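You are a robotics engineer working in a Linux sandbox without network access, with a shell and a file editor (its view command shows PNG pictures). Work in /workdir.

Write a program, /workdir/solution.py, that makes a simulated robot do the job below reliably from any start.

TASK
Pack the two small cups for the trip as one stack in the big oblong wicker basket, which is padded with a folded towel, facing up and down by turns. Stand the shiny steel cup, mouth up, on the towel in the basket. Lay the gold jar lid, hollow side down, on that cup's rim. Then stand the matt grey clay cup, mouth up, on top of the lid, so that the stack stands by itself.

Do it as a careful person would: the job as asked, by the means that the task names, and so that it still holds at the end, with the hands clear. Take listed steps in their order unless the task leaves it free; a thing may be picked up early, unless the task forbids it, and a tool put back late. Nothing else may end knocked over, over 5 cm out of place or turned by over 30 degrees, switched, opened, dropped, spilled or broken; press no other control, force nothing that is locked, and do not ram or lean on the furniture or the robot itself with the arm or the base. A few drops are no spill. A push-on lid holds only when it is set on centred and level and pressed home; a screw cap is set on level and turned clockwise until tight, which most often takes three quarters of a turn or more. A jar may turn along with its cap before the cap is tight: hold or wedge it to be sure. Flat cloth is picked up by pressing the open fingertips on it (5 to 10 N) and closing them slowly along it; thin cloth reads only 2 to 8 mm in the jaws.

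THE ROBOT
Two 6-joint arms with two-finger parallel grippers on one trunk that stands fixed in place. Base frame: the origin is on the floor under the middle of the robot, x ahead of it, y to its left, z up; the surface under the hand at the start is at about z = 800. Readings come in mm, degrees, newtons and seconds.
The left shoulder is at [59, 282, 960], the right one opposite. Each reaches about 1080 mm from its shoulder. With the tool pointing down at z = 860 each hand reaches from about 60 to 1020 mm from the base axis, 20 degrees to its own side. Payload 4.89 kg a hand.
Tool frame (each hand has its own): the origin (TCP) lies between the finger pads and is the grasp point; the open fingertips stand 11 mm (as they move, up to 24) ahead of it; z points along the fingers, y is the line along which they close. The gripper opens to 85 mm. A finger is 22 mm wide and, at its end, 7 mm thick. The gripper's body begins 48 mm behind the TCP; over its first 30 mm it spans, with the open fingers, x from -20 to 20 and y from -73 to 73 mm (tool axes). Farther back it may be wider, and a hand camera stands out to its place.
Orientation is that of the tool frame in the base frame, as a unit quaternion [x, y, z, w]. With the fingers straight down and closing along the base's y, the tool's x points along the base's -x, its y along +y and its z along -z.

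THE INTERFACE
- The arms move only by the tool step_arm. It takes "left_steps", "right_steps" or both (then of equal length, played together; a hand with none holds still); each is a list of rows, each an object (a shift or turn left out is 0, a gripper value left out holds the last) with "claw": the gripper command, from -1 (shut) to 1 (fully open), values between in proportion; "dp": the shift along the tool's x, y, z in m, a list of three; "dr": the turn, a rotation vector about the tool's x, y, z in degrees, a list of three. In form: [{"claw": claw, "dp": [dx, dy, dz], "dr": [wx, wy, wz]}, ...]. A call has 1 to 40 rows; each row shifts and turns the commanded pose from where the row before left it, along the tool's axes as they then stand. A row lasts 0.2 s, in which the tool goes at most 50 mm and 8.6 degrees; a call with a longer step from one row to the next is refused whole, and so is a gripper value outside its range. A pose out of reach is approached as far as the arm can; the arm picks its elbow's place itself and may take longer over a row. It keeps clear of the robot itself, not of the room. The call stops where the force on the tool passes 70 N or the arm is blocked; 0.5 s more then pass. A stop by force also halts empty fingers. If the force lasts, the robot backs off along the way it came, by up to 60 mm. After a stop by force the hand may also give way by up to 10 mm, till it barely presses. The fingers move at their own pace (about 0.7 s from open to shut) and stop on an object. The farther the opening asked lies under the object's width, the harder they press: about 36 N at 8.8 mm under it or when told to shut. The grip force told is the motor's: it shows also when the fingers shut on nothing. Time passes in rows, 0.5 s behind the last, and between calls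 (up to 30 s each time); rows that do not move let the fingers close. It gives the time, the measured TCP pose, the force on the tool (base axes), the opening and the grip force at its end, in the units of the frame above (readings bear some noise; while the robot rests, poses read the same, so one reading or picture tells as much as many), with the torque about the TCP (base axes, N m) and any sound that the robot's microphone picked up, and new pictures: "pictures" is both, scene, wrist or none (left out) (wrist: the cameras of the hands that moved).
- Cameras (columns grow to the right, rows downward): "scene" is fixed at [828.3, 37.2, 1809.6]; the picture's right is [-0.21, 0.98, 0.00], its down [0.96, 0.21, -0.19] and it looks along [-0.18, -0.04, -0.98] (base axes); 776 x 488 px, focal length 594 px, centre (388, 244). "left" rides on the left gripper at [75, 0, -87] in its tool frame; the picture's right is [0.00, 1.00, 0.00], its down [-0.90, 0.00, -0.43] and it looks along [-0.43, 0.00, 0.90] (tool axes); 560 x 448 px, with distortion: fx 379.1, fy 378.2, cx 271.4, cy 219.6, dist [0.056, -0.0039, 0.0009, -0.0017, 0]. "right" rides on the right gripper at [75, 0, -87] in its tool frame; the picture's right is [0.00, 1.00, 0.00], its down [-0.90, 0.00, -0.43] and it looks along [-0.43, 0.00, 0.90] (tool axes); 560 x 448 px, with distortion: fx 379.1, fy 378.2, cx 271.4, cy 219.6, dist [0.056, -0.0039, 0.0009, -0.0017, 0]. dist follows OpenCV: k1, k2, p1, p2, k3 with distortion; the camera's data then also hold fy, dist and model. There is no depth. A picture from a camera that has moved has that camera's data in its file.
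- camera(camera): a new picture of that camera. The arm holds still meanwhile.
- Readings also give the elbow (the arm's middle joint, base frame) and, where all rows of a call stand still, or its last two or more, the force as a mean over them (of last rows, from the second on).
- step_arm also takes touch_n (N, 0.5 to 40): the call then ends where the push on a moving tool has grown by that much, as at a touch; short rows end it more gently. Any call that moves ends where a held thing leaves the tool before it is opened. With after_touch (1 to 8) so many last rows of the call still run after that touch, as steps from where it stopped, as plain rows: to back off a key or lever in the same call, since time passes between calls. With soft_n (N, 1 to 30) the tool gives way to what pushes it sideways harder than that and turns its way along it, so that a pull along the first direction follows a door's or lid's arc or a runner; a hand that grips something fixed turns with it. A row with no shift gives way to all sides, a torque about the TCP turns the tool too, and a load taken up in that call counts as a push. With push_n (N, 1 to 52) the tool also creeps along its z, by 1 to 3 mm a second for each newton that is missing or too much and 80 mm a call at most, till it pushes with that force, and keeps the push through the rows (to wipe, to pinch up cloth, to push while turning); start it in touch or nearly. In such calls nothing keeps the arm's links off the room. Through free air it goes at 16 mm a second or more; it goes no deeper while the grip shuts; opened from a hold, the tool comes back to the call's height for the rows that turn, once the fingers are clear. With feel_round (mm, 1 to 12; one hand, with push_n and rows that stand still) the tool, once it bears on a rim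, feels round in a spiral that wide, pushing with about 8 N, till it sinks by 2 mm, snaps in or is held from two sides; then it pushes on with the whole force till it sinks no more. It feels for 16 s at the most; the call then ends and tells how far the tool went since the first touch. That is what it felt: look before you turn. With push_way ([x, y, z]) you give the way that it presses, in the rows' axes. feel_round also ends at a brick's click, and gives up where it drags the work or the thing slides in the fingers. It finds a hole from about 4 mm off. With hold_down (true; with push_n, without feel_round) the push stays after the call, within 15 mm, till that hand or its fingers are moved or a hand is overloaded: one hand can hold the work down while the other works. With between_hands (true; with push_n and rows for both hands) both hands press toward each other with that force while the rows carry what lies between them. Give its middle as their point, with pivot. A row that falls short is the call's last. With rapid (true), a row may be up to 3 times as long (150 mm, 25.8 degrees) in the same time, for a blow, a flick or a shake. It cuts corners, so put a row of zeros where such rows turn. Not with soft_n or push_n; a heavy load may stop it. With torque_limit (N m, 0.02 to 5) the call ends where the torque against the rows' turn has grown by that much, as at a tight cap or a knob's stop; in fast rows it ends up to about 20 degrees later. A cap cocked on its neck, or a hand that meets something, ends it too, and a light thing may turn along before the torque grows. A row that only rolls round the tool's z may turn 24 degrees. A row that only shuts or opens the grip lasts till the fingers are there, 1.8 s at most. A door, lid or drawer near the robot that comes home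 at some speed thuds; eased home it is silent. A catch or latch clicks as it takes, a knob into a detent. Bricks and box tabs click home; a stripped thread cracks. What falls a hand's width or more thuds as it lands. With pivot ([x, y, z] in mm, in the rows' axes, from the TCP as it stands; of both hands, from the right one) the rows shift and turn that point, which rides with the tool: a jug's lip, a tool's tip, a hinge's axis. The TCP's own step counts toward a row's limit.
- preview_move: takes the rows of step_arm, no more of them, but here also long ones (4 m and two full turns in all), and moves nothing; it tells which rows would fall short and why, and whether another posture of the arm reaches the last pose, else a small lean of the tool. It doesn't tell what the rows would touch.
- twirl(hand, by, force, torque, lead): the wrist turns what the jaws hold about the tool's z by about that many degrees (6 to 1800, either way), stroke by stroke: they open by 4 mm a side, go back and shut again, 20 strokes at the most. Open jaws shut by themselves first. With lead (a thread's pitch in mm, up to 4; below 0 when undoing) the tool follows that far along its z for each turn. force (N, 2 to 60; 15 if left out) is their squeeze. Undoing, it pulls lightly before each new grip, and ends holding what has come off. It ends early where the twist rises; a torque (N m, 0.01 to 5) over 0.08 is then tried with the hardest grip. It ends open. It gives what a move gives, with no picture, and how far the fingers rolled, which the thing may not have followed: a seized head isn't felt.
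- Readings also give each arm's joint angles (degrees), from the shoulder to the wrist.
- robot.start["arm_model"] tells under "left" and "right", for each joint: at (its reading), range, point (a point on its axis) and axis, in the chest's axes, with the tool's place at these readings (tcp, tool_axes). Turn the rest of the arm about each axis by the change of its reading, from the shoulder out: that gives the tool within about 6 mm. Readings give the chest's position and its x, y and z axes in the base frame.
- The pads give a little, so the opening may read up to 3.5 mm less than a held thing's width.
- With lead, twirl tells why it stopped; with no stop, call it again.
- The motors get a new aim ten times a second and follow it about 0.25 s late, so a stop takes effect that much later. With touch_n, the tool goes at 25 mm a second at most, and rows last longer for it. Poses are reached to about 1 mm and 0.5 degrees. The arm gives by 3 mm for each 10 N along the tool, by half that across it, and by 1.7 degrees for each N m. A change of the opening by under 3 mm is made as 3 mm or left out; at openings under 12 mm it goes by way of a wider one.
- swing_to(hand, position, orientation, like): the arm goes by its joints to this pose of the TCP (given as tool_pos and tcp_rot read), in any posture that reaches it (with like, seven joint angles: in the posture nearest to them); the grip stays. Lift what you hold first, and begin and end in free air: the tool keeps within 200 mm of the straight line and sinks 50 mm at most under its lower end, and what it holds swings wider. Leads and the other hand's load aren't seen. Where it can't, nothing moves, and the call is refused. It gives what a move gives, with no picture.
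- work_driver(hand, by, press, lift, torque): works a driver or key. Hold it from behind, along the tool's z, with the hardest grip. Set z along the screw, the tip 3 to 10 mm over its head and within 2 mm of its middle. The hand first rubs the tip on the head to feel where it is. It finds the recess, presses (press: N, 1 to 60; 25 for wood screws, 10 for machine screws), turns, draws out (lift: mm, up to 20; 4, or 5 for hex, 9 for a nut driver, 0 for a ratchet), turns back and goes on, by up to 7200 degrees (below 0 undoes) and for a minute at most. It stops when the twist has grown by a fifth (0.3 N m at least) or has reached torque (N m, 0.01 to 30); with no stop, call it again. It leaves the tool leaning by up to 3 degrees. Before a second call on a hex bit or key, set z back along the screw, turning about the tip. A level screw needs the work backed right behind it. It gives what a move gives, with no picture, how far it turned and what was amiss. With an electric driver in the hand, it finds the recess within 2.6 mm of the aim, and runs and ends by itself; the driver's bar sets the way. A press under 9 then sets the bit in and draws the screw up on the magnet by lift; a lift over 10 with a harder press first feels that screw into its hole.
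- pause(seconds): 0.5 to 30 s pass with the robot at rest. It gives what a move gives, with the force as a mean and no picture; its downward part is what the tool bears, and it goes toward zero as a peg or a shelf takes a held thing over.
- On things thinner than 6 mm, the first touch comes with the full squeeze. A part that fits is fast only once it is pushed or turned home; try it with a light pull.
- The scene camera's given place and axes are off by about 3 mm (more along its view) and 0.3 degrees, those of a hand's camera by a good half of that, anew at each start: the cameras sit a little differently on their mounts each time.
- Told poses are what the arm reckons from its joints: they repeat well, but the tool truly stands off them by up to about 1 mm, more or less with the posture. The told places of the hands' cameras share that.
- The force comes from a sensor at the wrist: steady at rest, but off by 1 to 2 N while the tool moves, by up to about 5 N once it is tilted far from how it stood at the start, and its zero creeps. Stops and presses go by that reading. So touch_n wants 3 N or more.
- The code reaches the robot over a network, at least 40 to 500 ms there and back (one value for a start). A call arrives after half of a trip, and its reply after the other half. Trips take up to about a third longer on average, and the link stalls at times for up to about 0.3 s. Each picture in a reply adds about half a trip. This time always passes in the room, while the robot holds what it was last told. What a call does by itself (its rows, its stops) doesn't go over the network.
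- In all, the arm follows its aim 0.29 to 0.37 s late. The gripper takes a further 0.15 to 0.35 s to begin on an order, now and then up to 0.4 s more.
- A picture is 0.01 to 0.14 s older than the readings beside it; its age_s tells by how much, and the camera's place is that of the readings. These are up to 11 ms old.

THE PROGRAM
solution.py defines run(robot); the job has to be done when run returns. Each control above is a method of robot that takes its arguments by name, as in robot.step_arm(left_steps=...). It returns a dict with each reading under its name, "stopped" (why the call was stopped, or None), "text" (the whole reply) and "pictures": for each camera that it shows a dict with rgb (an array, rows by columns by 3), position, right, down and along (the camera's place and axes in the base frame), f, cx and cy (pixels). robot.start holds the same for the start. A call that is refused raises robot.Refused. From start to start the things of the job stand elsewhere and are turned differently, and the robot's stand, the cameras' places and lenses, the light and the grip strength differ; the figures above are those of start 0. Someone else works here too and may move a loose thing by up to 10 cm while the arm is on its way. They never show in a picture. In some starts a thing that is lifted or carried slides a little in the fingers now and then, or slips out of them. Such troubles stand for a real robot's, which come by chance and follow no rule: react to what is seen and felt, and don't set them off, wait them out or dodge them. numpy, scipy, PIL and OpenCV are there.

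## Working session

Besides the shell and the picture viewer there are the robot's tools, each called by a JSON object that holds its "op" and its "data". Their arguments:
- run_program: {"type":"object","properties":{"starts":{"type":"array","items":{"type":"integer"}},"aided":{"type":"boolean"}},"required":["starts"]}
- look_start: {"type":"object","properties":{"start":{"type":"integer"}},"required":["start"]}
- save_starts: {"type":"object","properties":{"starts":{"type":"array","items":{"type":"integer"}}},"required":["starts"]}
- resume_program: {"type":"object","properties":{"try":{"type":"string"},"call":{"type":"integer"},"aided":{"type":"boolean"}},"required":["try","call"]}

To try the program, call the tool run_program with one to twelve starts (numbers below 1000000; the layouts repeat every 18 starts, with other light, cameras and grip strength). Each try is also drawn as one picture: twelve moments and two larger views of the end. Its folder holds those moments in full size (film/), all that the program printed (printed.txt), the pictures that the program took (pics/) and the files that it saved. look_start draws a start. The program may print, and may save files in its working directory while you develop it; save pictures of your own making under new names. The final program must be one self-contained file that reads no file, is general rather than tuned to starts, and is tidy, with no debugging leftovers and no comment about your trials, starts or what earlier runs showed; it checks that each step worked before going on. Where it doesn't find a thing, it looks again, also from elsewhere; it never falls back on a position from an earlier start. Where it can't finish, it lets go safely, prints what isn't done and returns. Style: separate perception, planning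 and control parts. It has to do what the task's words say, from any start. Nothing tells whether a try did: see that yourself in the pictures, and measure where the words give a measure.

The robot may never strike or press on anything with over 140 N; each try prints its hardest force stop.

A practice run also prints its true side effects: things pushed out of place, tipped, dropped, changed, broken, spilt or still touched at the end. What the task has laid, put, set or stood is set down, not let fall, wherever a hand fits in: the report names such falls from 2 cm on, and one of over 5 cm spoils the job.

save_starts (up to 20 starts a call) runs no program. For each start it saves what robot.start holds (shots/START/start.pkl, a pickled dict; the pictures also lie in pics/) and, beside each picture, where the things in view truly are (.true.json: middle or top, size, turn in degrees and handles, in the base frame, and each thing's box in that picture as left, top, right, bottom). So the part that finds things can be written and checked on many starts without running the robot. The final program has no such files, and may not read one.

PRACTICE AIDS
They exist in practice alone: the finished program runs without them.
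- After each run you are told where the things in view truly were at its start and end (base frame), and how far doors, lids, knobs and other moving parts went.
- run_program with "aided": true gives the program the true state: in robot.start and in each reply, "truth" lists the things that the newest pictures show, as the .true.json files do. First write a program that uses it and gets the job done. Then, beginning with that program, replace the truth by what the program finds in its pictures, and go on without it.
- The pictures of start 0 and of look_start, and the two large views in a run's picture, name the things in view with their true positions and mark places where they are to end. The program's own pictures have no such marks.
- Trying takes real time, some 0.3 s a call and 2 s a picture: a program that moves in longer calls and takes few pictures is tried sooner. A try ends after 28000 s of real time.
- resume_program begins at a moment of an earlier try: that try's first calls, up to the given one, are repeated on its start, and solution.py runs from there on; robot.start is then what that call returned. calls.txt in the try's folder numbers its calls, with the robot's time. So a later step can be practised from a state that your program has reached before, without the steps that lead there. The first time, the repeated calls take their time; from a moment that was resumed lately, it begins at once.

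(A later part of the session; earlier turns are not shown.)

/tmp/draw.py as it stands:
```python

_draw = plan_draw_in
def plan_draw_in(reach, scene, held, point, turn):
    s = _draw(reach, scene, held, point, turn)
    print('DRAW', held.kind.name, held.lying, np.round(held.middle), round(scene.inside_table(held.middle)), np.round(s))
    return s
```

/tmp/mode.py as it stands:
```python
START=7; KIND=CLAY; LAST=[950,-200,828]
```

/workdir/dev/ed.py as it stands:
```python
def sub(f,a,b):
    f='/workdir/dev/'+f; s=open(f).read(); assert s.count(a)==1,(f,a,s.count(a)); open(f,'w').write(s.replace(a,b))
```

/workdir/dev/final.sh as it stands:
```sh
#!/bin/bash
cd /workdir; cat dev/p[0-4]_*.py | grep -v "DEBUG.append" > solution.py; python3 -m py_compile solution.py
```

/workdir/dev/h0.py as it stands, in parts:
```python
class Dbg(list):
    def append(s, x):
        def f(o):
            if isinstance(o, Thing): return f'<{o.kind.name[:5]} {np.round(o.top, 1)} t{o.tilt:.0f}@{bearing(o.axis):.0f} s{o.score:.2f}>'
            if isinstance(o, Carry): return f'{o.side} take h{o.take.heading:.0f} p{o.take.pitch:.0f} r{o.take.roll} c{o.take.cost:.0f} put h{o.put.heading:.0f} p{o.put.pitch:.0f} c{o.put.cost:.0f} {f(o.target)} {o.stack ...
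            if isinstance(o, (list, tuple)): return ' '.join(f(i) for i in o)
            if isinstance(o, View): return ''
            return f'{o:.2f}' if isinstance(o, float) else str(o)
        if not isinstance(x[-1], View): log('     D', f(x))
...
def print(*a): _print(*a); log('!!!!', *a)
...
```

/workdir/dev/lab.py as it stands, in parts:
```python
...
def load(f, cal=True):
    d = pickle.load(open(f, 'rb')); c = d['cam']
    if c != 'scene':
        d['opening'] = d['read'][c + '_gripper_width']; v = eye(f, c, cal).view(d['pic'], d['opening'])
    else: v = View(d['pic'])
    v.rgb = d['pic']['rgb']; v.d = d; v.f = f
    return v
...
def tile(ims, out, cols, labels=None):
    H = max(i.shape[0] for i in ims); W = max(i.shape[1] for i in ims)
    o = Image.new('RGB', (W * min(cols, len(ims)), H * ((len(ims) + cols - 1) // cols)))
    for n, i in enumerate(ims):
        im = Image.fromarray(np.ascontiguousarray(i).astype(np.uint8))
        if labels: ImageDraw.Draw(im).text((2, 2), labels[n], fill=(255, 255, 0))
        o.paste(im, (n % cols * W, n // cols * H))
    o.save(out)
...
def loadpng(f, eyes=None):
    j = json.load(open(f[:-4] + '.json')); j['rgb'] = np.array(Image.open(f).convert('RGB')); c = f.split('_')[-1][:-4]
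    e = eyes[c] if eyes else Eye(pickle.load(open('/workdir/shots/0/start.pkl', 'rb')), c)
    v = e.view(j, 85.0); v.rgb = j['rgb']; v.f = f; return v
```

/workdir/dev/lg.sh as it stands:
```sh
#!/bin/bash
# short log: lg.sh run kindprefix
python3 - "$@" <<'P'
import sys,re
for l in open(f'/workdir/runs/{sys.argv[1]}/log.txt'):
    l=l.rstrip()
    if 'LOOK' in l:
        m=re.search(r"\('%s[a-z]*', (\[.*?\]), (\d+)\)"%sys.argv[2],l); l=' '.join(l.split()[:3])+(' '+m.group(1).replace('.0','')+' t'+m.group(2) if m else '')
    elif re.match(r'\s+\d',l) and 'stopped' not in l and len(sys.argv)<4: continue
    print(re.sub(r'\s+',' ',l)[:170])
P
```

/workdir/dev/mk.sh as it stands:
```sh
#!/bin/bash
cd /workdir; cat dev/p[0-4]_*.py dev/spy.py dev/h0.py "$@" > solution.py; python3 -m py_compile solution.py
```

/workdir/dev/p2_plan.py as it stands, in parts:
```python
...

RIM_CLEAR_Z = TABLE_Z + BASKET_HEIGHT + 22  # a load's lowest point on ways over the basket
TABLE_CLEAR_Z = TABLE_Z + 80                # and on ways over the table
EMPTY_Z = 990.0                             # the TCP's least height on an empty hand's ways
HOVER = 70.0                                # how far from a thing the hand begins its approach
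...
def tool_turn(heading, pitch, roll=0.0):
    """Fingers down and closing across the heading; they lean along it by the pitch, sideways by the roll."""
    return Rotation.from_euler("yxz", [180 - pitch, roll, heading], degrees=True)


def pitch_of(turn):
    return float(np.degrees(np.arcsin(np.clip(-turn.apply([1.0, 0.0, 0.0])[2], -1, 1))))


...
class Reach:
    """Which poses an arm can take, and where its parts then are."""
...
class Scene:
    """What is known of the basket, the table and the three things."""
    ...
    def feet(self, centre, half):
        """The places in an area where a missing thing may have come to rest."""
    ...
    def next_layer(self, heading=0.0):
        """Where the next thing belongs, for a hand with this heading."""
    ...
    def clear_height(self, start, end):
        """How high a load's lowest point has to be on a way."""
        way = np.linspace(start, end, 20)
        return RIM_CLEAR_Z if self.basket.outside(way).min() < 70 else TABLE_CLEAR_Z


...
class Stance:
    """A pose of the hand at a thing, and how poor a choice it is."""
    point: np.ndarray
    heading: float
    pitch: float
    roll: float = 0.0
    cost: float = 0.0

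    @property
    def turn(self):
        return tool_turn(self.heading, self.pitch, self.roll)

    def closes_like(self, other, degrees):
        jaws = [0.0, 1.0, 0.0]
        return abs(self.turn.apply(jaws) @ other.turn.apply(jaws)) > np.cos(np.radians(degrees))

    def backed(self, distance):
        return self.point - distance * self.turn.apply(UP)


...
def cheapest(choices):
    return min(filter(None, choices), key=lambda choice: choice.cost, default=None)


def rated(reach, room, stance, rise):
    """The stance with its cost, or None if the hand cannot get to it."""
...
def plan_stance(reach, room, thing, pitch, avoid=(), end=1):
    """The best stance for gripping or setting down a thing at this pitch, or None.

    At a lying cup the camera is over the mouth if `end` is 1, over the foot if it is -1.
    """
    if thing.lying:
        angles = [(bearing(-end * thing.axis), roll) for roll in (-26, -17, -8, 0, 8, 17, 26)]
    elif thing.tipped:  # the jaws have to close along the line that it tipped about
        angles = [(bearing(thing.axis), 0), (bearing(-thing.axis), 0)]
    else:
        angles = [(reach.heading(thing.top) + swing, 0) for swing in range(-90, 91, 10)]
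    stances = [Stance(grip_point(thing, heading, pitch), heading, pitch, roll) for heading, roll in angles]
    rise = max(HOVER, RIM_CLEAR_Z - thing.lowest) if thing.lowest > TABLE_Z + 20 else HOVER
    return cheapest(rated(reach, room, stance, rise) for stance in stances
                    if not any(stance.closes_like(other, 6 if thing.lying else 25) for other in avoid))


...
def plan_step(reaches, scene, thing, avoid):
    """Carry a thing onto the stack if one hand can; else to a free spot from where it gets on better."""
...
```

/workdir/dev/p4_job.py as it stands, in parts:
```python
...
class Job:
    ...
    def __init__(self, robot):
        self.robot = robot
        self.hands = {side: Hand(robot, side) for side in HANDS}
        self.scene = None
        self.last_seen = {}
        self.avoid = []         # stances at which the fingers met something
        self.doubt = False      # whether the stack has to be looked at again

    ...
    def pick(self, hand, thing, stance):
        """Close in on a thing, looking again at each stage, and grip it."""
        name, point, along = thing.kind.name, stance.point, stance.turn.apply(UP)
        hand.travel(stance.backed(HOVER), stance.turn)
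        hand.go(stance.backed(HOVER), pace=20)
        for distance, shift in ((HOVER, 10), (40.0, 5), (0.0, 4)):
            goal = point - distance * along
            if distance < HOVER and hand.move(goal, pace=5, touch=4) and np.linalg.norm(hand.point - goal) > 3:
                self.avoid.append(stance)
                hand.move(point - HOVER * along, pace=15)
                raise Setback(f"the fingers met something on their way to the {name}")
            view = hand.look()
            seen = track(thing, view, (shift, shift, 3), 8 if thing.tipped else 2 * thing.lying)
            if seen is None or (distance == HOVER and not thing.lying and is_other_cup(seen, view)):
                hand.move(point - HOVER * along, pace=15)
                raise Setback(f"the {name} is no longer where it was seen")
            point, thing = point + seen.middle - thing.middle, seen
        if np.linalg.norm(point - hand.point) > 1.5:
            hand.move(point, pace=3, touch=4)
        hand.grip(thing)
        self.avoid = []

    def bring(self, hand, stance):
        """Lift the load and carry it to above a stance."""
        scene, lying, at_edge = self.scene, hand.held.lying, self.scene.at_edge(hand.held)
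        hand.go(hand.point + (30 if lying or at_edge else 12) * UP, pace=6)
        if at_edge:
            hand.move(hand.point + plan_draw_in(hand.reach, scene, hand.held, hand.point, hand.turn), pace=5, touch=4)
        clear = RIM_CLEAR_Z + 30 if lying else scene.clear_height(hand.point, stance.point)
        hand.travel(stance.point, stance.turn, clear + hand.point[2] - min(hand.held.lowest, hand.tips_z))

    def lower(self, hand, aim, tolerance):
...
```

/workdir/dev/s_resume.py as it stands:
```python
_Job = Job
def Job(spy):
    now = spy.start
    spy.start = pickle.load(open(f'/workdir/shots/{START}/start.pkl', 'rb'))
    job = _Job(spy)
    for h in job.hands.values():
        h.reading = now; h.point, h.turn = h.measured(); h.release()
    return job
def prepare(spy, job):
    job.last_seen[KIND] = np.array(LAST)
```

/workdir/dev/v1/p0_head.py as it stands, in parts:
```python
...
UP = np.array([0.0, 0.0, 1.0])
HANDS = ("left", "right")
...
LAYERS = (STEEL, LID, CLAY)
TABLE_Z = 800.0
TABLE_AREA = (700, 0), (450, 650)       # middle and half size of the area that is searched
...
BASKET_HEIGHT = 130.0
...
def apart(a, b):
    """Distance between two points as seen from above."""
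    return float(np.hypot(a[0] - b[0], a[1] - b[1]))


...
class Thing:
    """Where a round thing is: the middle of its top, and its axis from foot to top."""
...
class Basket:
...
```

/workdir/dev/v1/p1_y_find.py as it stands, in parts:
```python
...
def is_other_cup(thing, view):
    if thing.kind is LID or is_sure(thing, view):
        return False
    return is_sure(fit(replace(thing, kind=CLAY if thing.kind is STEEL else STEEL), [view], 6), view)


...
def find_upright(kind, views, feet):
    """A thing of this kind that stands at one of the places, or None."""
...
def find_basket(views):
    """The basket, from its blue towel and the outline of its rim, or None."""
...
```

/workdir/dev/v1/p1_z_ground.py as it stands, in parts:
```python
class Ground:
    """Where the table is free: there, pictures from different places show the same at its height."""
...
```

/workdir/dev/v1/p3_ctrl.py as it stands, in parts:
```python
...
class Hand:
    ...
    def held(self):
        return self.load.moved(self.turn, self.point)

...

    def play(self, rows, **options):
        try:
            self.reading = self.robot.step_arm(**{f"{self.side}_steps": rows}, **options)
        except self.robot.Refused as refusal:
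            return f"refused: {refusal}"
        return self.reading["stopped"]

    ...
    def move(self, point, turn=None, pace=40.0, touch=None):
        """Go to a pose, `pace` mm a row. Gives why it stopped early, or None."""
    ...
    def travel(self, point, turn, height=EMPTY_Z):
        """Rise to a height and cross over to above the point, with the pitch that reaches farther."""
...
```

View /workdir/runs/034_start7/film.png

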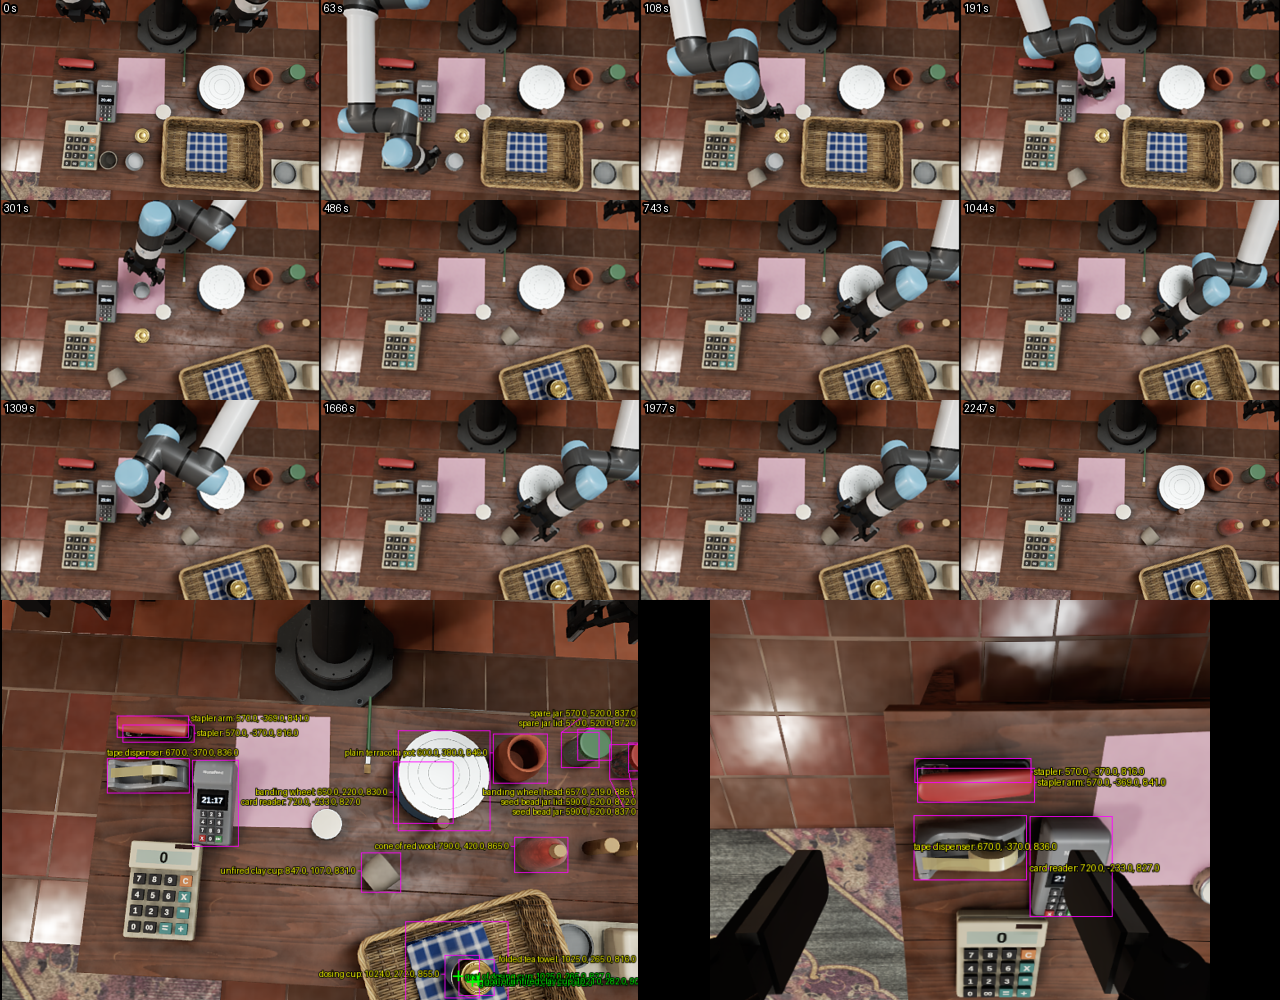

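```bash
cd /workdir; dev/lg.sh 034_start7 unf > /tmp/l.txt; n=$(grep -n "PLAN <clay" /tmp/l.txt | head -1 | cut -d: -f1); sed -n "$((n-6)),$((n+62))p" /tmp/l.txt | cut -c1-175; ls runs/034_start7/*.pkl | sed -n 50,75p | xargs -n1 basename | tr '\n' ' '
```

```text
 D PUT <gold [1022.4 281.3 898.4] t0@0 s1.00> <gold [1021.3 281.8 896.7] t1@-73 s1.07> <steel [1022.4 271.9 884.4] t0@176 s1.37>
LOOK 47 seek [1012, -169, 831] t87
LOOK 48 seek [1012, -169, 831] t87
LOOK 49 seek [1012, -169, 831] t87
LOOK 50 seek [1012, -169, 831] t87
 D <clay [1036.8 -152.7 831.8] t87@32 s1.12> 1.14
 D PLAN <clay [1036.8 -152.7 831.8] t87@32 s1.12> right take h32 p25 r0 c44 put h130 p25 c50 <clay [822.3 121. 832.9] t87@130 s1.00> False
LOOK 51 pick [1012, -169, 831] t87
 D <clay [1034.3 -153.1 833.3] t88@32 s1.03> 1.00
LOOK 52 pick [1012, -169, 831] t87
 D <clay [1033.6 -152.8 833.3] t88@32 s0.96> 1.00
LOOK 53 pick [1012, -169, 831] t87
 D <clay [1032.8 -153.4 833.3] t88@32 s0.87> 0.92
!!!! DRAW clay cup True [1010. -168. 862.] 59 [-77. 64. 0.]
LOOK 54 look-at-load [822, 89, 1012] t86
 D <clay [ 804.8 108.8 1013.2] t91@130 s0.99> 0.83
LOOK 55 look-at-load [839, 100, 857] t86
 D <clay [822.4 121. 858. ] t91@130 s1.05> 0.83
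 471.5 r 24 [832.6, 106.7, 839.0] 67.3 24.2 [1.1, -1.4, -1.0] stopped in row 20 (right hand): the force on the tool change
LOOK 56 look-at-load [840, 101, 832] t87
 D <clay [823. 120.7 833.3] t92@130 s1.07> 0.81
LOOK 57 put-down [847, 107, 831] t87
 D <clay [828.7 128. 831.7] t88@132 s1.40> 1.00
 D PLAN <clay [828.7 128. 831.7] t88@132 s1.40> left take h-48 p40 r0 c44 put h-102 p-48 c73 <clay [830. 120. 855.] t0@0 s1.00> False
LOOK 58 pick [847, 107, 831] t87
 D <clay [823.5 122.6 829.3] t87@132 s0.06> 1.00
!!!! Setback: the clay cup is no longer where it was seen
LOOK 59 seek [847, 107, 831] t87
LOOK 60 seek [847, 107, 831] t87
LOOK 61 seek [847, 107, 831] t87
LOOK 62 seek [847, 107, 831] t87
 D <clay [827.2 128.4 832.5] t87@132 s1.11> 1.13
 D PLAN <clay [827.2 128.4 832.5] t87@132 s1.11> left take h-48 p35 r0 c39 put h-102 p-52 c76 <clay [830. 120. 855.] t0@0 s1.00> False
LOOK 63 pick [847, 107, 831] t87
 D <clay [835.5 134.1 833. ] t88@133 s0.05> 1.00
!!!! Setback: the clay cup is no longer where it was seen
LOOK 64 seek [847, 107, 831] t87
LOOK 65 seek [847, 107, 831] t87
LOOK 66 seek [847, 107, 831] t87
LOOK 67 seek [847, 107, 831] t87
 D <clay [827.3 128.2 832.4] t87@132 s1.15> 1.22
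 D PLAN <clay [827.3 128.2 832.4] t87@132 s1.15> left take h-48 p35 r0 c39 put h-102 p-52 c76 <clay [830. 120. 855.] t0@0 s1.00> False
LOOK 68 pick [847, 107, 831] t87
 D <clay [820.1 118.5 832.8] t86@132 s0.04> 1.00
!!!! Setback: the clay cup is no longer where it was seen
LOOK 69 seek [847, 107, 831] t87
LOOK 70 seek [847, 107, 831] t87
LOOK 71 seek [847, 107, 831] t87
LOOK 72 seek [847, 107, 831] t87
 D <clay [827.1 128.7 832.2] t87@132 s1.17> 1.21
 D PLAN <clay [827.1 128.7 832.2] t87@132 s1.17> left take h-48 p35 r0 c39 put h-102 p-52 c76 <clay [830. 120. 855.] t0@0 s1.00> False
LOOK 73 pick [847, 107, 831] t87
 D <clay [821.5 119.4 829.3] t87@130 s0.05> 1.00
!!!! Setback: the clay cup is no longer where it was seen
LOOK 74 seek [847, 107, 831] t87
LOOK 75 seek [847, 107, 831] t87
LOOK 76 seek [847, 107, 831] t87
LOOK 77 seek [847, 107, 831] t87
 D <clay [827.3 128.8 832.5] t87@132 s1.16> 1.19
 D PLAN <clay [827.3 128.8 832.5] t87@132 s1.16> left take h-48 p35 r0 c39 put h-102 p-52 c76 <clay [830. 120. 855.] t0@0 s1.00> False
LOOK 78 pick [847, 107, 831] t87
 D <clay [835.6 132.8 832. ] t85@134 s0.06> 1.00
!!!! Setback: the clay cup is no longer where it was seen
LOOK 79 seek [847, 107, 831] t87
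LOOK 80 seek [847, 107, 831] t87
LOOK 81 seek [847, 107, 831] t87
LOOK 82 seek [847, 107, 831] t87
 D <clay [827.3 129.1 832. ] t87@132 s1.10> 1.10
 D PLAN <clay [827.3 129.1 832. ] t87@132 s1.10> left take h-48 p35 r0 c39 put h-102 p-52 c76 <clay [830. 120. 855.] t0@0 s1.00> False
050_right_seek.pkl 051_right_pick.pkl 052_right_pick.pkl 053_right_pick.pkl 054_right_look-at-load.pkl 055_right_look-at-load.pkl 056_right_look-at-load.pkl 057_right_put-down.pkl 058_left_pick.pkl 059_left_seek.pkl 060_left_seek.pkl 061_left_seek.pkl 062_left_seek.pkl 063_left_pick.pkl 064_left_seek.pkl 065_left_seek.pkl 066_left_seek.pkl 067_left_seek.pkl 068_left_pick.pkl 069_left_seek.pkl 070_left_seek.pkl 071_left_seek.pkl 072_left_seek.pkl 073_left_pick.pkl 074_left_seek.pkl 075_left_seek.pkl 
```

```bash
cd /workdir; cat > /tmp/t.py <<'E'
exec(open('/workdir/dev/lab.py').read())
vs = [load(f'/workdir/runs/034_start7/{n}.pkl') for n in ('058_left_pick', '063_left_pick', '059_left_seek')]
ims = []
for v in vs:
    print(np.round(v.tool_point), np.round(v.tool_turn.apply(UP), 2), round(pitch_of(v.tool_turn)), v.d['read']['left_tool_pos'], v.d['read']['left_joint angles'])
    ims.append(v.rgb)
tile(ims, '/workdir/tmp/a.png', 3)
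E
python3 /tmp/t.py; dev/lg.sh 034_start7 unf all > /tmp/l.txt; n=$(grep -n "LOOK 57 " /tmp/l.txt | head -1 | cut -d: -f1); sed -n "$n,$((n+14))p" /tmp/l.txt | cut -c1-175; cat dev/p1_view.py
```

```text
[813. 147. 891.] [ 0.43 -0.48 -0.77] 40 [812.9, 146.3, 890.8] [2.0, 40.1, 0.0, 91.3, 161.5, 62.2, -38.6]
[815. 143. 894.] [ 0.38 -0.43 -0.82] 35 [814.5, 142.4, 893.8] [3.4, 39.7, 0.0, 87.8, 153.6, 66.0, -39.2]
[ 780.  124. 1045.] [-0.17  0.04 -0.98] -10 [779.2, 123.2, 1045.1] [12.5, 49.5, 0.0, 31.0, 70.5, 90.0, -0.3]
LOOK 57 put-down [847, 107, 831] t87
 D <clay [828.7 128. 831.7] t88@132 s1.40> 1.00
 D PLAN <clay [828.7 128. 831.7] t88@132 s1.40> left take h-48 p40 r0 c44 put h-102 p-48 c73 <clay [830. 120. 855.] t0@0 s1.00> False
 480.0 r 4 [837.8, 72.0, 989.5] 85.1 0.1 [0.9, -1.6, -1.9]
 485.5 r 23 [481.7, -401.4, 1130.6] 85.1 0.0 [0.3, 0.4, -0.5]
 488.0 l 7 [480.9, 399.6, 1129.9] 85.1 0.0 [0.2, 1.4, 0.8]
 492.4 l 12 [810.5, 144.2, 991.9] 85.1 0.0 [1.6, 0.7, 1.0]
 494.7 l 6 [812.9, 146.3, 890.8] 85.1 0.0 [0.4, 0.8, 1.5]
LOOK 58 pick [847, 107, 831] t87
 D <clay [823.5 122.6 829.3] t87@132 s0.06> 1.00
 496.6 l 1 [812.9, 146.3, 890.7] 85.1 0.0 [0.6, 0.9, 1.6]
!!!! Setback: the clay cup is no longer where it was seen
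 499.4 l 4 [812.9, 147.3, 989.4] 85.1 0.0 [1.1, 0.1, 1.0]
 501.6 l 6 [779.7, 123.5, 1044.8] 85.1 0.1 [0.4, 0.8, 0.6]
 504.6 l 9 [779.2, 123.2, 1045.1] 85.1 0.0 [0.6, 0.6, 0.0]
# ====================================================================== perception

class View:
    """A picture and its camera."""

    def __init__(self, picture):
        rgb = np.asarray(picture["rgb"], np.float32) / 255
        self.lab = cv2.GaussianBlur(cv2.cvtColor(rgb, cv2.COLOR_RGB2Lab), (0, 0), 0.7)
        self.position = np.array(picture["position"], float)
        self.axes = np.array([picture[key] for key in ("right", "down", "along")], float)
        self.focal = np.array([picture["f"], picture.get("fy", picture["f"])], float)
        self.centre = np.array([picture["cx"], picture["cy"]], float)
        self.dist = np.array(picture.get("dist", np.zeros(5)), float)
        self.clear = np.zeros(rgb.shape[:2], np.uint8)
        self.clear[2:-2, 2:-2] = 1
        self.tool_point = self.tool_turn = None
        self._edges = {}

    def hide(self, points):
        """Leave out of sight what lies within the outline of these points."""
        hull = cv2.convexHull(np.round(self.project(points)).astype(np.int32))
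        cv2.fillConvexPoly(self.clear, hull, 0)

    def project(self, points):
        local = (np.asarray(points, float) - self.position) @ self.axes.T
        depth = np.maximum(local[..., 2], 1.0)
        x, y = np.clip(local[..., 0] / depth, -2, 2), np.clip(local[..., 1] / depth, -2, 2)
        k1, k2, p1, p2, k3 = self.dist
        r2 = np.minimum(x * x + y * y, 1.5)
        gain = 1 + r2 * (k1 + r2 * (k2 + r2 * k3))
        return np.stack([x * gain + 2 * p1 * x * y + p2 * (r2 + 2 * x * x),
                         y * gain + 2 * p2 * x * y + p1 * (r2 + 2 * y * y)], -1) * self.focal + self.centre

    def faces(self, tops, axes):
        """How squarely the camera sees the tops of things, from 0 (edge on) to 1."""
        return (unit(self.position - tops) * axes).sum(-1)

    def sample(self, points, image=None):
        """The colours at a grid of points, and which of the points are in sight."""
        pixels = self.project(points).astype(np.float32)
        colours = cv2.remap(self.lab if image is None else image, pixels, None, cv2.INTER_LINEAR,
                            borderMode=cv2.BORDER_REPLICATE)
        return colours, cv2.remap(self.clear, pixels, None, cv2.INTER_NEAREST) > 0

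    def edges(self, blur):
        """Edge strength, relative to the surroundings, as a vector at twice the edge normal's angle."""
        if 0 not in self._edges:
            gy, gx = np.gradient(self.lab, axis=(0, 1))
            size = np.sqrt((gx * gx + gy * gy).sum(-1))
            scale = (size + 1e-3) * (cv2.GaussianBlur(size, (0, 0), 3) + 0.6)
            self._edges[0] = np.dstack([(gx * gx - gy * gy).sum(-1), 2 * (gx * gy).sum(-1)]) / scale[..., None]
        if blur not in self._edges:
            self._edges[blur] = cv2.GaussianBlur(self._edges[0], (0, 0), blur)
        return self._edges[blur]

    def edge_match(self, points, tangents, slack):
        """How well edges run along the tangents, within about `slack` mm of the points."""
        way = self.project(points + 0.5 * tangents) - self.project(points)
        pixels = slack * self.focal[0] / np.linalg.norm(points[0, 0] - self.position)
        found, seen = self.sample(points, self.edges(min(6, round(2 * pixels) / 2)))
        dx, dy = way[..., 0], way[..., 1]
        return (found[..., 0] * (dy * dy - dx * dx) - found[..., 1] * 2 * dx * dy) / (dx * dx + dy * dy + 1e-9), seen


def finger_outlines(opening):
    """Corner points of the two fingers and their links, in the tool frame."""
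    half, lead = opening / 2, tip_lead(opening)
    pad = [(x, half + y, lead + z) for x, y, z in product((-11.5, 11.5), (-0.3, 8), (0.5, -38))]
    link = [(x, half + y, lead + z) for x in (-14, 14) for y, z in ((6, -8), (16, -14), (30, -38), (5, -62), (34, -62))]
    return [np.array(part) * [1, side, 1] for part in (pad, link) for side in (-1, 1)]
```

View /workdir/tmp/a.png

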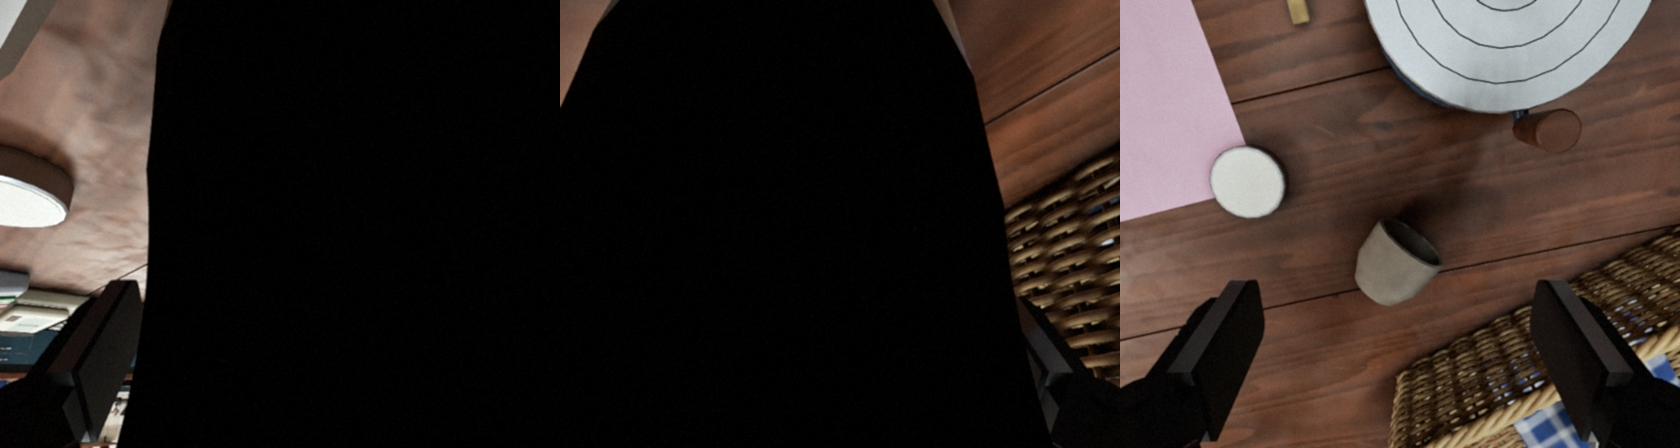

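```bash
cd /workdir; cat > /tmp/plans.py <<'E'
exec(open('/workdir/dev/lab.py').read())
start = pickle.load(open('/workdir/shots/0/start.pkl', 'rb'))
reaches = [Reach(start, h) for h in HANDS]
for run in sorted(glob.glob('/workdir/runs/02[678]_start*')):
    fs = sorted(f for f in glob.glob(f'{run}/pics/*.png') if not os.path.basename(f).startswith('000'))[:8]
    cache = f'/tmp/sc_{os.path.basename(run)}.pkl'
    if not os.path.exists(cache):
        views = [loadpng(f) for f in fs]; scene = Scene(find_basket(views), Ground(views))
        for kind in LAYERS: scene.loose[kind] = find_upright(kind, views, scene.feet(*TABLE_AREA))
        pickle.dump((scene.basket.__dict__, scene.ground.__dict__, [scene.loose[k] and scene.loose[k].top for k in LAYERS]), open(cache, 'wb'))
    b, g, tops = pickle.load(open(cache, 'rb')); ground = Ground.__new__(Ground); ground.__dict__ = g
    scene = Scene(Basket(**b), ground); scene.loose = {k: Thing(k, t, UP) for k, t in zip(LAYERS, tops)}
    out = []
    for kind in LAYERS:
        th = scene.loose.pop(kind)
        for _ in range(3):
            p = plan_step(reaches, scene, th, [])
            if not p: out.append('NONE'); break
            out.append(f'{p.side[0]}{p.put.pitch:.0f}/{p.cost:.0f}' + ('|' if p.stacks else '>'))
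            if p.stacks: break
            th = p.target
        scene.stack.append(scene.next_layer())
    print(run[-2:], np.round(scene.basket.towel[:2]), ' '.join(out))
E
python3 /tmp/plans.py > /tmp/before.txt; cat > /tmp/edit.py <<'E'
exec(open('/workdir/dev/ed.py').read())
sub('p2_plan.py', '''RIM_CLEAR_Z = TABLE_Z + BASKET_HEIGHT + 22  # a load's lowest point on ways over the basket
TABLE_CLEAR_Z = TABLE_Z + 80                # and on ways over the table
''', '''RIM_CLEAR_Z = TABLE_Z + BASKET_HEIGHT + 12  # how low a load may come to hang on ways over the basket
TABLE_CLEAR_Z = TABLE_Z + 70                # and on ways over the table
''')
sub('p2_plan.py', '''"""How high a load's lowest point has to be on a way."""''', '''"""How low a load may come to hang on a way."""''')
sub('p2_plan.py', '''    rise = max(HOVER, RIM_CLEAR_Z - thing.lowest) if thing.lowest > TABLE_Z + 20 else HOVER
    return cheapest(rated(reach, room, stance, rise) for stance in stances
                    if not any(stance.closes_like(other, 6 if thing.lying else 25) for other in avoid))
''', '''    rise = max(HOVER, RIM_CLEAR_Z + thing.kind.overlap - thing.lowest) if thing.lowest > TABLE_Z + 20 else HOVER
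    return cheapest(rated(reach, room, stance, rise) for stance in stances
                    if not any(stance.is_like(other, 6 if thing.lying else 25) for other in avoid))
''')
sub('p2_plan.py', '''    def closes_like(self, other, degrees):
        jaws = [0.0, 1.0, 0.0]
        return abs(self.turn.apply(jaws) @ other.turn.apply(jaws)) > np.cos(np.radians(degrees))
''', '''    def is_like(self, other, degrees):
        """Whether the jaws close at about the same place and along about the same line."""
        jaws = [0.0, 1.0, 0.0]
        return (apart(self.point, other.point) < 25
                and abs(self.turn.apply(jaws) @ other.turn.apply(jaws)) > np.cos(np.radians(degrees)))
''')
sub('p3_ctrl.py', '''    def play(self, rows''', '''    @property
    def sag_z(self):
        """How low the load would hang if it slid down to the fingertips."""
        return min(self.held.lowest, self.tips_z - self.load.kind.height)

    def play(self, rows''')
sub('p4_job.py', '''        clear = RIM_CLEAR_Z + 30 if lying else scene.clear_height(hand.point, stance.point)
        hand.travel(stance.point, stance.turn, clear + hand.point[2] - min(hand.held.lowest, hand.tips_z))
''', '''        clear = RIM_CLEAR_Z if lying else scene.clear_height(hand.point, stance.point)
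        hand.travel(stance.point, stance.turn, clear + hand.point[2] - hand.sag_z)
''')
sub('p4_job.py', '''# stances at which the fingers met something''', '''# stances at which the fingers met something or the thing did not show''')
sub('p4_job.py', '''is_other_cup(seen, view)):
                hand.move(''', '''is_other_cup(seen, view)):
                self.avoid.append(stance)
                hand.move(''')
E
python3 /tmp/edit.py; python3 /tmp/plans.py > /tmp/after.txt; paste /tmp/before.txt <(cut -d']' -f2 /tmp/after.txt) | column -t -s$'\t'; grep -n "closes_like\|RIM_CLEAR_Z" dev/p*.py
```

```text
dev/p2_plan.py:3:RIM_CLEAR_Z = TABLE_Z + BASKET_HEIGHT + 12  # how low a load may come to hang on ways over the basket
dev/p2_plan.py:173:        return RIM_CLEAR_Z if self.basket.outside(way).min() < 70 else TABLE_CLEAR_Z
dev/p2_plan.py:243:    rise = max(HOVER, RIM_CLEAR_Z + thing.kind.overlap - thing.lowest) if thing.lowest > TABLE_Z + 20 else HOVER
dev/p4_job.py:170:        clear = RIM_CLEAR_Z if lying else scene.clear_height(hand.point, stance.point)
dev/p4_job.py:227:            elif view and kind is STEEL and hand.held.lowest > RIM_CLEAR_Z - 30 and not shows_towel(view, scene.basket):bash: column: command not found
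```

```bash
cd /workdir; paste /tmp/before.txt <(cut -d']' -f2 /tmp/after.txt)
```

```text
28 [850. 138.] r20/52| l15/48| r0/3> l0/0|	 r20/52| l15/48| r0/3> l0/0|
29 [798. 187.] l15/36| l0/13| r20/51|	 l15/36| l0/13| r20/51|
30 [900. 134.] r10/27> l5/14| l20/59| r5/16> l5/18|	 r10/27> l5/17| l20/59| r5/16> l5/18|
31 [846. 134.] r15/47| l15/44| r20/54|	 r15/47| l15/44| r20/54|
32 [895. 139.] r10/26> l5/11| l20/59| r5/15> l5/15|	 r10/26> l5/14| l20/59| r5/15> l5/15|
33 [799. 235.] l5/23| l0/16| l20/50|	 l5/23| l0/16| l20/50|
34 [847. 187.] l20/63| l0/24| r0/3> l0/0|	 l20/63| l0/24| r0/3> l0/0|
35 [794. 126.] r10/25| l0/20| r15/34|	 r10/27| l0/20| r15/34|
36 [796. 236.] l5/23| l0/20| l20/48|	 l5/23| l0/20| l20/48|
37 [796. 188.] l10/36| l0/20| r20/51|	 l10/36| l0/20| r20/51|
38 [896. 188.] r15/34> l5/10| l15/42| r5/21> l5/10|	 r15/34> l5/10| l15/42| r5/21> l5/10|
39 [847. 188.] l20/60| l5/24| r0/2> l0/0|	 l20/60| l5/24| r0/2> l0/0|
40 [848. 187.] l20/59| l0/24| r0/2> l0/0|	 l20/59| l0/24| r0/2> l0/0|
41 [846. 186.] l20/65| l0/32| r0/2> l0/0|	 l20/65| l0/32| r0/2> l0/0|
42 [847. 235.] l15/45| l0/15| r0/8> l0/0|	 l15/45| l0/15| r0/8> l0/0|
43 [896. 182.] r10/35> l5/10| l15/50| r5/21> l5/10|	 r10/35> l5/10| l15/50| r5/21> l5/10|
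```

```bash
cd /workdir; dev/final.sh; cp solution.py dev/final_v3.py.txt; awk 'length>120' solution.py; dev/mk.sh /tmp/mode.py dev/s_resume.py /tmp/draw.py
```

```text
(no output)
```

{"op": "resume_program", "data": {"try": "032_start7", "call": 55, "aided": true}}

```text
start 7: the program ran to its end; ended at 517 s after 203 calls; force stops 0; side effects: none; picture: runs/035_start7/film.png
truly, at the start (base frame, mm): dosing cup middle [950.0, -100.0, 830.0], turned 0.0 degrees; folded tea towel middle [900.0, 180.0, 816.0], turned 0.0 degrees; lid middle [850.0, -80.0, 807.0], turned 0.0 degrees; unfired clay cup middle [950.0, -200.0, 828.0], turned 0.0 degrees; banding wheel head middle [657.0, 220.0, 885.0], turned to -0.0 degrees (shut 0.0, open 360.0); stapler arm middle [570.0, -369.0, 841.0], turned to -0.0 degrees (shut 0.0, open 9.0); stapler middle [570.0, -370.0, 816.0], turned 90.0 degrees; card reader middle [720.0, -233.0, 827.0], turned 90.0 degrees; banding wheel middle [650.0, 220.0, 830.0], turned 90.0 degrees; tape dispenser middle [670.0, -370.0, 836.0], turned 95.0 degrees; slip brush middle [553.0, 80.0, 804.0], turned 0.0 degrees; plain terracotta pot middle [600.0, 380.0, 846.0], turned 0.0 degrees; sheet of wrapping paper middle [640.0, -100.0, 800.0], its own corners [[763.0, -196.0, 800.0], [756.0, 4.0, 800.0], [517.0, -4.0, 801.0], [524.0, -204.0, 800.0]], 100% lying open; card reader five key middle [761.0, -233.0, 831.0], slid to -0.0 (shut 0.0, open 2.0); card reader cancel key middle [793.0, -249.0, 825.0], slid to -0.0 (shut 0.0, open 2.0); card reader enter key middle [793.0, -216.0, 825.0], slid to -0.0 (shut 0.0, open 2.0)
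truly, at the end (base frame, mm): dosing cup middle [895.0, 185.0, 855.0], turned 19.0 degrees; folded tea towel middle [900.0, 180.0, 816.0], turned 0.0 degrees; lid middle [894.0, 195.0, 892.0], turned -24.0 degrees; unfired clay cup middle [660.0, -89.0, 828.0], turned 45.0 degrees; sheet of wrapping paper middle [640.0, -100.0, 800.0], its own corners [[763.0, -196.0, 800.0], [756.0, 4.0, 800.0], [517.0, -4.0, 801.0], [524.0, -204.0, 800.0]], 100% lying open; card reader middle [720.0, -233.0, 827.0], turned 90.0 degrees; card reader five key middle [761.0, -233.0, 831.0], slid to -0.0 (shut 0.0, open 2.0); card reader enter key middle [793.0, -216.0, 825.0], slid to -0.0 (shut 0.0, open 2.0); card reader cancel key middle [793.0, -249.0, 825.0], slid to -0.0 (shut 0.0, open 2.0); white slip tin middle [750.0, 0.0, 809.0], turned 0.0 degrees; stapler arm middle [570.0, -369.0, 841.0], turned to -0.0 degrees (shut 0.0, open 9.0); stapler middle [570.0, -370.0, 816.0], turned 90.0 degrees; tape dispenser middle [670.0, -370.0, 836.0], turned 95.0 degrees; slip brush middle [553.0, 80.0, 804.0], turned 0.0 degrees; calculator clear key middle [880.0, -273.0, 824.0], slid to -0.0 (shut 0.0, open 3.0); calculator 9 key middle [880.0, -304.0, 824.0], slid to -0.0 (shut 0.0, open 3.0)
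truly, parts that move: banding wheel head turns from 0 (shut) to 360 (open) degrees: -0 at the start, -0 to -0 on the way, -0 at the end; stapler arm turns from 0 (shut) to 9 (open) degrees: -0 at the start, -0 to -0 on the way, -0 at the end; card reader five key slides from 0 (shut) to 2 (open) mm: -0 at the start, -0 to -0 on the way, -0 at the end; card reader cancel key slides from 0 (shut) to 2 (open) mm: -0 at the start, -0 to -0 on the way, -0 at the end; card reader enter key slides from 0 (shut) to 2 (open) mm: -0 at the start, -0 to -0 on the way, -0 at the end; calculator 8 key slides from 0 (shut) to 3 (open) mm: -0 at the start, -0 to -0 on the way, -0 at the end; calculator 9 key slides from 0 (shut) to 3 (open) mm: -0 at the start, -0 to -0 on the way, -0 at the end; calculator 7 key slides from 0 (shut) to 3 (open) mm: -0 at the start, -0 to -0 on the way, -0 at the end
Setback: the steel cup slipped from the right hand
DRAW clay cup True [1011. -168.  862.] -11 [-100.    0.    0.]
Setback: the left hand did not get there: fell short
Setback: the left hand did not get there: fell short
Setback: the left hand did not get there: fell short
Setback: the left hand did not get there: fell short
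Setback: the left hand did not get there: fell short
Setback: the left hand did not get there: fell short
Setback: the left hand did not get there: fell short
Setback: the left hand did not get there: fell short
Setback: the left hand did not get there: fell short
Setback: the left hand did not get there: fell short
Setback: the left hand did not get there: fell short
Setback: the left hand did not get there: fell short
Setback: the left hand did not get there: fell short
Setback: the left hand did not get there: fell short
Setback: the left hand did not get there: fell short
Setback: the left hand did not get there: fell short
Setback: the left hand did not get there: fell short
Setback: the left hand did not get there: fell short
Setback: the left hand did not get there: fell short
Setback: the left hand did not get there: fell short
Setback: the left hand did not get there: fell short
Setback: the left hand did not get there: fell short
Setback: the left hand did not get there: fell short
Setback: the left hand did not get there: fell short
Setback: the left hand did not get there: fell short
Setback: the left hand did not get there: fell short
Setback: the left hand did not get there: fell short
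Setback: the left hand did not get there: fell short
Setback: the left hand did not get there: fell short
Setback: the left hand did not get there: fell short
Setback: the left hand did not get there: fell short
Setback: the left hand did not get there: fell short
Setback: the left hand did not get there: fell short
Setback: the left hand did not get there: fell short
the left hand did not get there: fell short; not in place: clay cup
```

```bash
cd /workdir; dev/final.sh; dev/lg.sh 035_start7 unf all > /tmp/l.txt; n=$(grep -n "fell short" /tmp/l.txt | head -1 | cut -d: -f1); grep -n "PLAN\|!!!!" /tmp/l.txt | head -14 | cut -c1-175; sed -n "$((n-32)),$((n+10))p" /tmp/l.txt | cut -c1-260; cat dev/spy.py
```

```text
24: D PLAN <steel [948.3 -99.5 862.4] t0@14 s1.70> right take h12 p15 r0 c16 put h16 p15 c15 <steel [ 680. -100. 860.] t0@0 s1.00> False
40:!!!! Setback: the steel cup slipped from the right hand
46: D PLAN <steel [942.5 -87.6 862. ] t0@77 s1.78> right take h22 p10 r0 c22 put h16 p10 c10 <steel [ 680. -100. 860.] t0@0 s1.00> False
75: D PLAN <steel [679.4 -99.3 861.5] t0@-63 s1.49> left take h-30 p5 r0 c5 put h-7 p5 c5 <steel [896.5 185.5 885. ] t0@0 s1.00> True
108: D PLAN <gold [848.3 -81.3 812.2] t0@-7 s1.18> left take h16 p15 r0 c27 put h-6 p15 c15 <gold [894.9 194. 898.8] t0@0 s1.00> True
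152: D PLAN <clay [1036.3 -153.6 831.4] t88@32 s0.99> right take h32 p25 r0 c43 put h130 p25 c35 <clay [662.3 -89. 832.9] t87@130 s1.00> False
166:!!!! DRAW clay cup True [1011. -168. 862.] -11 [-100. 0. 0.]
185: D PLAN <clay [660.3 -84.7 831.8] t88@129 s1.43> left take h-51 p35 r0 c38 put h-121 p-53 c67 <clay [660. -90. 855.] t0@0 s1.00> False
218: D PLAN <clay [659.8 -89.8 855.5] t0@-109 s1.80> left take h-31 p5 r0 c5 put h-6 p5 c5 <clay [894.2 195.4 952.6] t0@0 s1.00> True
221:!!!! Setback: the left hand did not get there: fell short
224:!!!! Setback: the left hand did not get there: fell short
227:!!!! Setback: the left hand did not get there: fell short
230:!!!! Setback: the left hand did not get there: fell short
233:!!!! Setback: the left hand did not get there: fell short
 421.0 l 13 [646.4, -68.2, 992.5] 85.1 0.0 [1.4, 0.3, 0.3]
 423.9 l 5 [646.6, -70.4, 894.8] 85.1 0.0 [0.7, 0.4, 1.0]
LOOK 45 pick [676, -105, 831] t87
 D <clay [659.9 -82.3 831.4] t87@129 s1.23> 1.00
 426.9 l 6 [656.7, -81.1, 869.6] 85.1 0.0 [0.9, 1.2, 1.0]
LOOK 46 pick [676, -105, 831] t87
 D <clay [660. -82.6 831.3] t87@129 s1.12> 1.00
 430.5 l 9 [671.7, -99.0, 836.0] 85.1 0.1 [1.2, 0.9, 1.0]
LOOK 47 pick [676, -105, 831] t87
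 D <clay [659.4 -82.4 831.9] t88@130 s0.81> 0.78
 433.6 l 1 [671.7, -98.8, 836.1] 66.2 19.7 [1.2, 1.2, 1.4]
 434.8 l 1 [671.7, -98.8, 836.1] 66.2 19.5 [1.2, 1.4, 1.5]
 436.9 l 5 [671.9, -99.0, 866.0] 66.2 19.5 [2.0, 1.6, 0.3]
 439.1 l 6 [671.7, -99.0, 1015.6] 66.2 18.8 [0.9, 0.9, -0.2]
 443.0 l 14 [659.8, -91.0, 1015.4] 66.2 18.9 [1.0, 0.3, 1.1]
 447.6 l 18 [659.9, -91.4, 1015.8] 66.2 19.4 [-1.7, -0.7, -1.0]
LOOK 48 look-at-load [664, -85, 1009] t7
 D <clay [ 662.4 -86.1 1036.5] t7@-121 s1.90> 0.64
 455.6 l 16 [656.1, -97.3, 862.3] 66.2 19.3 [-1.6, -0.7, 0.3]
LOOK 49 look-at-load [660, -91, 855] t1
 D <clay [659.8 -90.3 881.7] t2@-107 s1.63> 0.64
 461.6 l 24 [655.3, -98.4, 834.9] 65.5 17.7 [-1.7, -0.3, 1.8] stopped in row 22 (left hand): the force on the tool changed
LOOK 50 look-at-load [660, -90, 828] t1
 D <clay [660.5 -90.5 855.4] t2@-65 s1.77> 0.75
 464.0 l 1 [655.0, -97.0, 834.6] 84.7 0.1 [-1.3, 0.2, 1.1]
 465.2 l 1 [655.0, -97.0, 834.6] 84.7 0.1 [-1.7, 0.0, 0.8]
 467.2 l 5 [629.2, -141.4, 882.4] 84.7 0.1 [-1.1, 0.0, 0.4]
LOOK 51 put-down [660, -89, 828] t0
 D <clay [659.8 -89.8 855.5] t0@-109 s1.80> 1.00
 D PLAN <clay [659.8 -89.8 855.5] t0@-109 s1.80> left take h-31 p5 r0 c5 put h-6 p5 c5 <clay [894.2 195.4 952.6] t0@0 s1.00> True
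 470.1 l 5 [629.3, -141.5, 971.9] 84.7 0.0 [-1.6, 0.2, -0.4]
SHORT [47.1, 58.1, 0.0, 34.5, 76.1, 134.0, -67.2] [0.8, 0.452, 0.342, -0.195] ['left hand out of reach, approached as far as the arm can: row 5 (row 5: the arm would meet
!!!! Setback: the left hand did not get there: fell short
 471.3 l 1 [629.2, -141.6, 972.6] 84.7 0.1 [-1.6, 0.1, -0.9]
SHORT [47.1, 58.1, 0.0, 34.3, 75.9, 134.0, -67.2] [0.8, 0.453, 0.342, -0.196] ['left hand out of reach, approached as far as the arm can: row 1 (row 1: the arm would meet
!!!! Setback: the left hand did not get there: fell short
 472.6 l 1 [629.3, -141.6, 972.6] 84.7 0.0 [-1.8, 0.0, -0.8]
SHORT [47.1, 58.1, 0.0, 34.3, 75.9, 134.1, -67.2] [0.8, 0.453, 0.342, -0.196] ['left hand out of reach, approached as far as the arm can: row 1 (row 1: the arm would meet
!!!! Setback: the left hand did not get there: fell short
 473.8 l 1 [629.3, -141.6, 972.6] 84.7 0.1 [-1.5, 0.0, -1.1]
SHORT [47.1, 58.1, 0.0, 34.3, 75.9, 134.1, -67.2] [0.8, 0.453, 0.342, -0.196] ['left hand out of reach, approached as far as the arm can: row 1 (row 1: the arm would meet
!!!! Setback: the left hand did not get there: fell short
 475.0 l 1 [629.3, -141.6, 972.6] 84.7 0.0 [-1.6, 0.1, -0.9]
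import pickle, sys
DEBUG = []
NAME = {STEEL: 'dosing cup', LID: 'lid', CLAY: 'unfired clay cup'}
LOG = open('log.txt', 'w')
def log(*a): LOG.write(' '.join(map(str, a)) + '\n'); LOG.flush()
class Spy:
    def __init__(s, robot):
        s.r = robot; s.start = robot.start; s.truth = {t['name']: t for t in robot.start.get('truth', [])}; s.n = 0; s.last = robot.start; s.tag = None; s.Refused = robot.Refused; s.hook = None; s.hands = {}
    def __getattr__(s, name): return getattr(s.r, name)
    def step_arm(s, **k):
        if s.hook: s.hook(k)
        s.last = rep = s.r.step_arm(**k); h = 'left' if 'left_steps' in k else 'right'
        log('  ', rep['clock'], h[0], len(k[h + '_steps']), rep[h + '_tool_pos'], rep[h + '_gripper_width'], rep[h + '_grip_force'], rep[h + '_force'], (rep['stopped'] or '')[:60], 'HEARD' if 'heard' in rep['text'] else '')
        if 'short' in rep['text'] or 'reach' in rep['text']: log('SHORT', rep[h + '_joint angles'], rep[h + '_tcp_rot'], [l for l in rep['text'].split('\n') if 'short' in l or 'reach' in l])
        return rep
    def camera(s, camera):
        rep = s.r.camera(camera=camera); s.n += 1; tr = rep.get('truth', [])
        for t in tr: s.truth[t['name']] = t
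        f = sys._getframe(1); names = []
        while f and len(names) < 1:
            if f.f_code.co_name not in ('look', '<listcomp>', '<genexpr>', 'look_at'): names.append(f.f_code.co_name.strip('_').replace('_', '-'))
            f = f.f_back
        tag = s.tag or names[0]
        pickle.dump({'pic': rep['pictures'][camera], 'truth': dict(s.truth), 'seen': [t['name'] for t in tr], 'cam': camera, 'read': {k: v for k, v in s.last.items() if k.startswith(camera)}}, open(f'{s.n:03d}_{camera}_{tag}.pkl', 'wb'))
        log('   LOOK', s.n, tag, [(t['name'][:6], t['centre'], t['tilt']) for t in tr if t['name'] in NAME.values()])
        return rep
```

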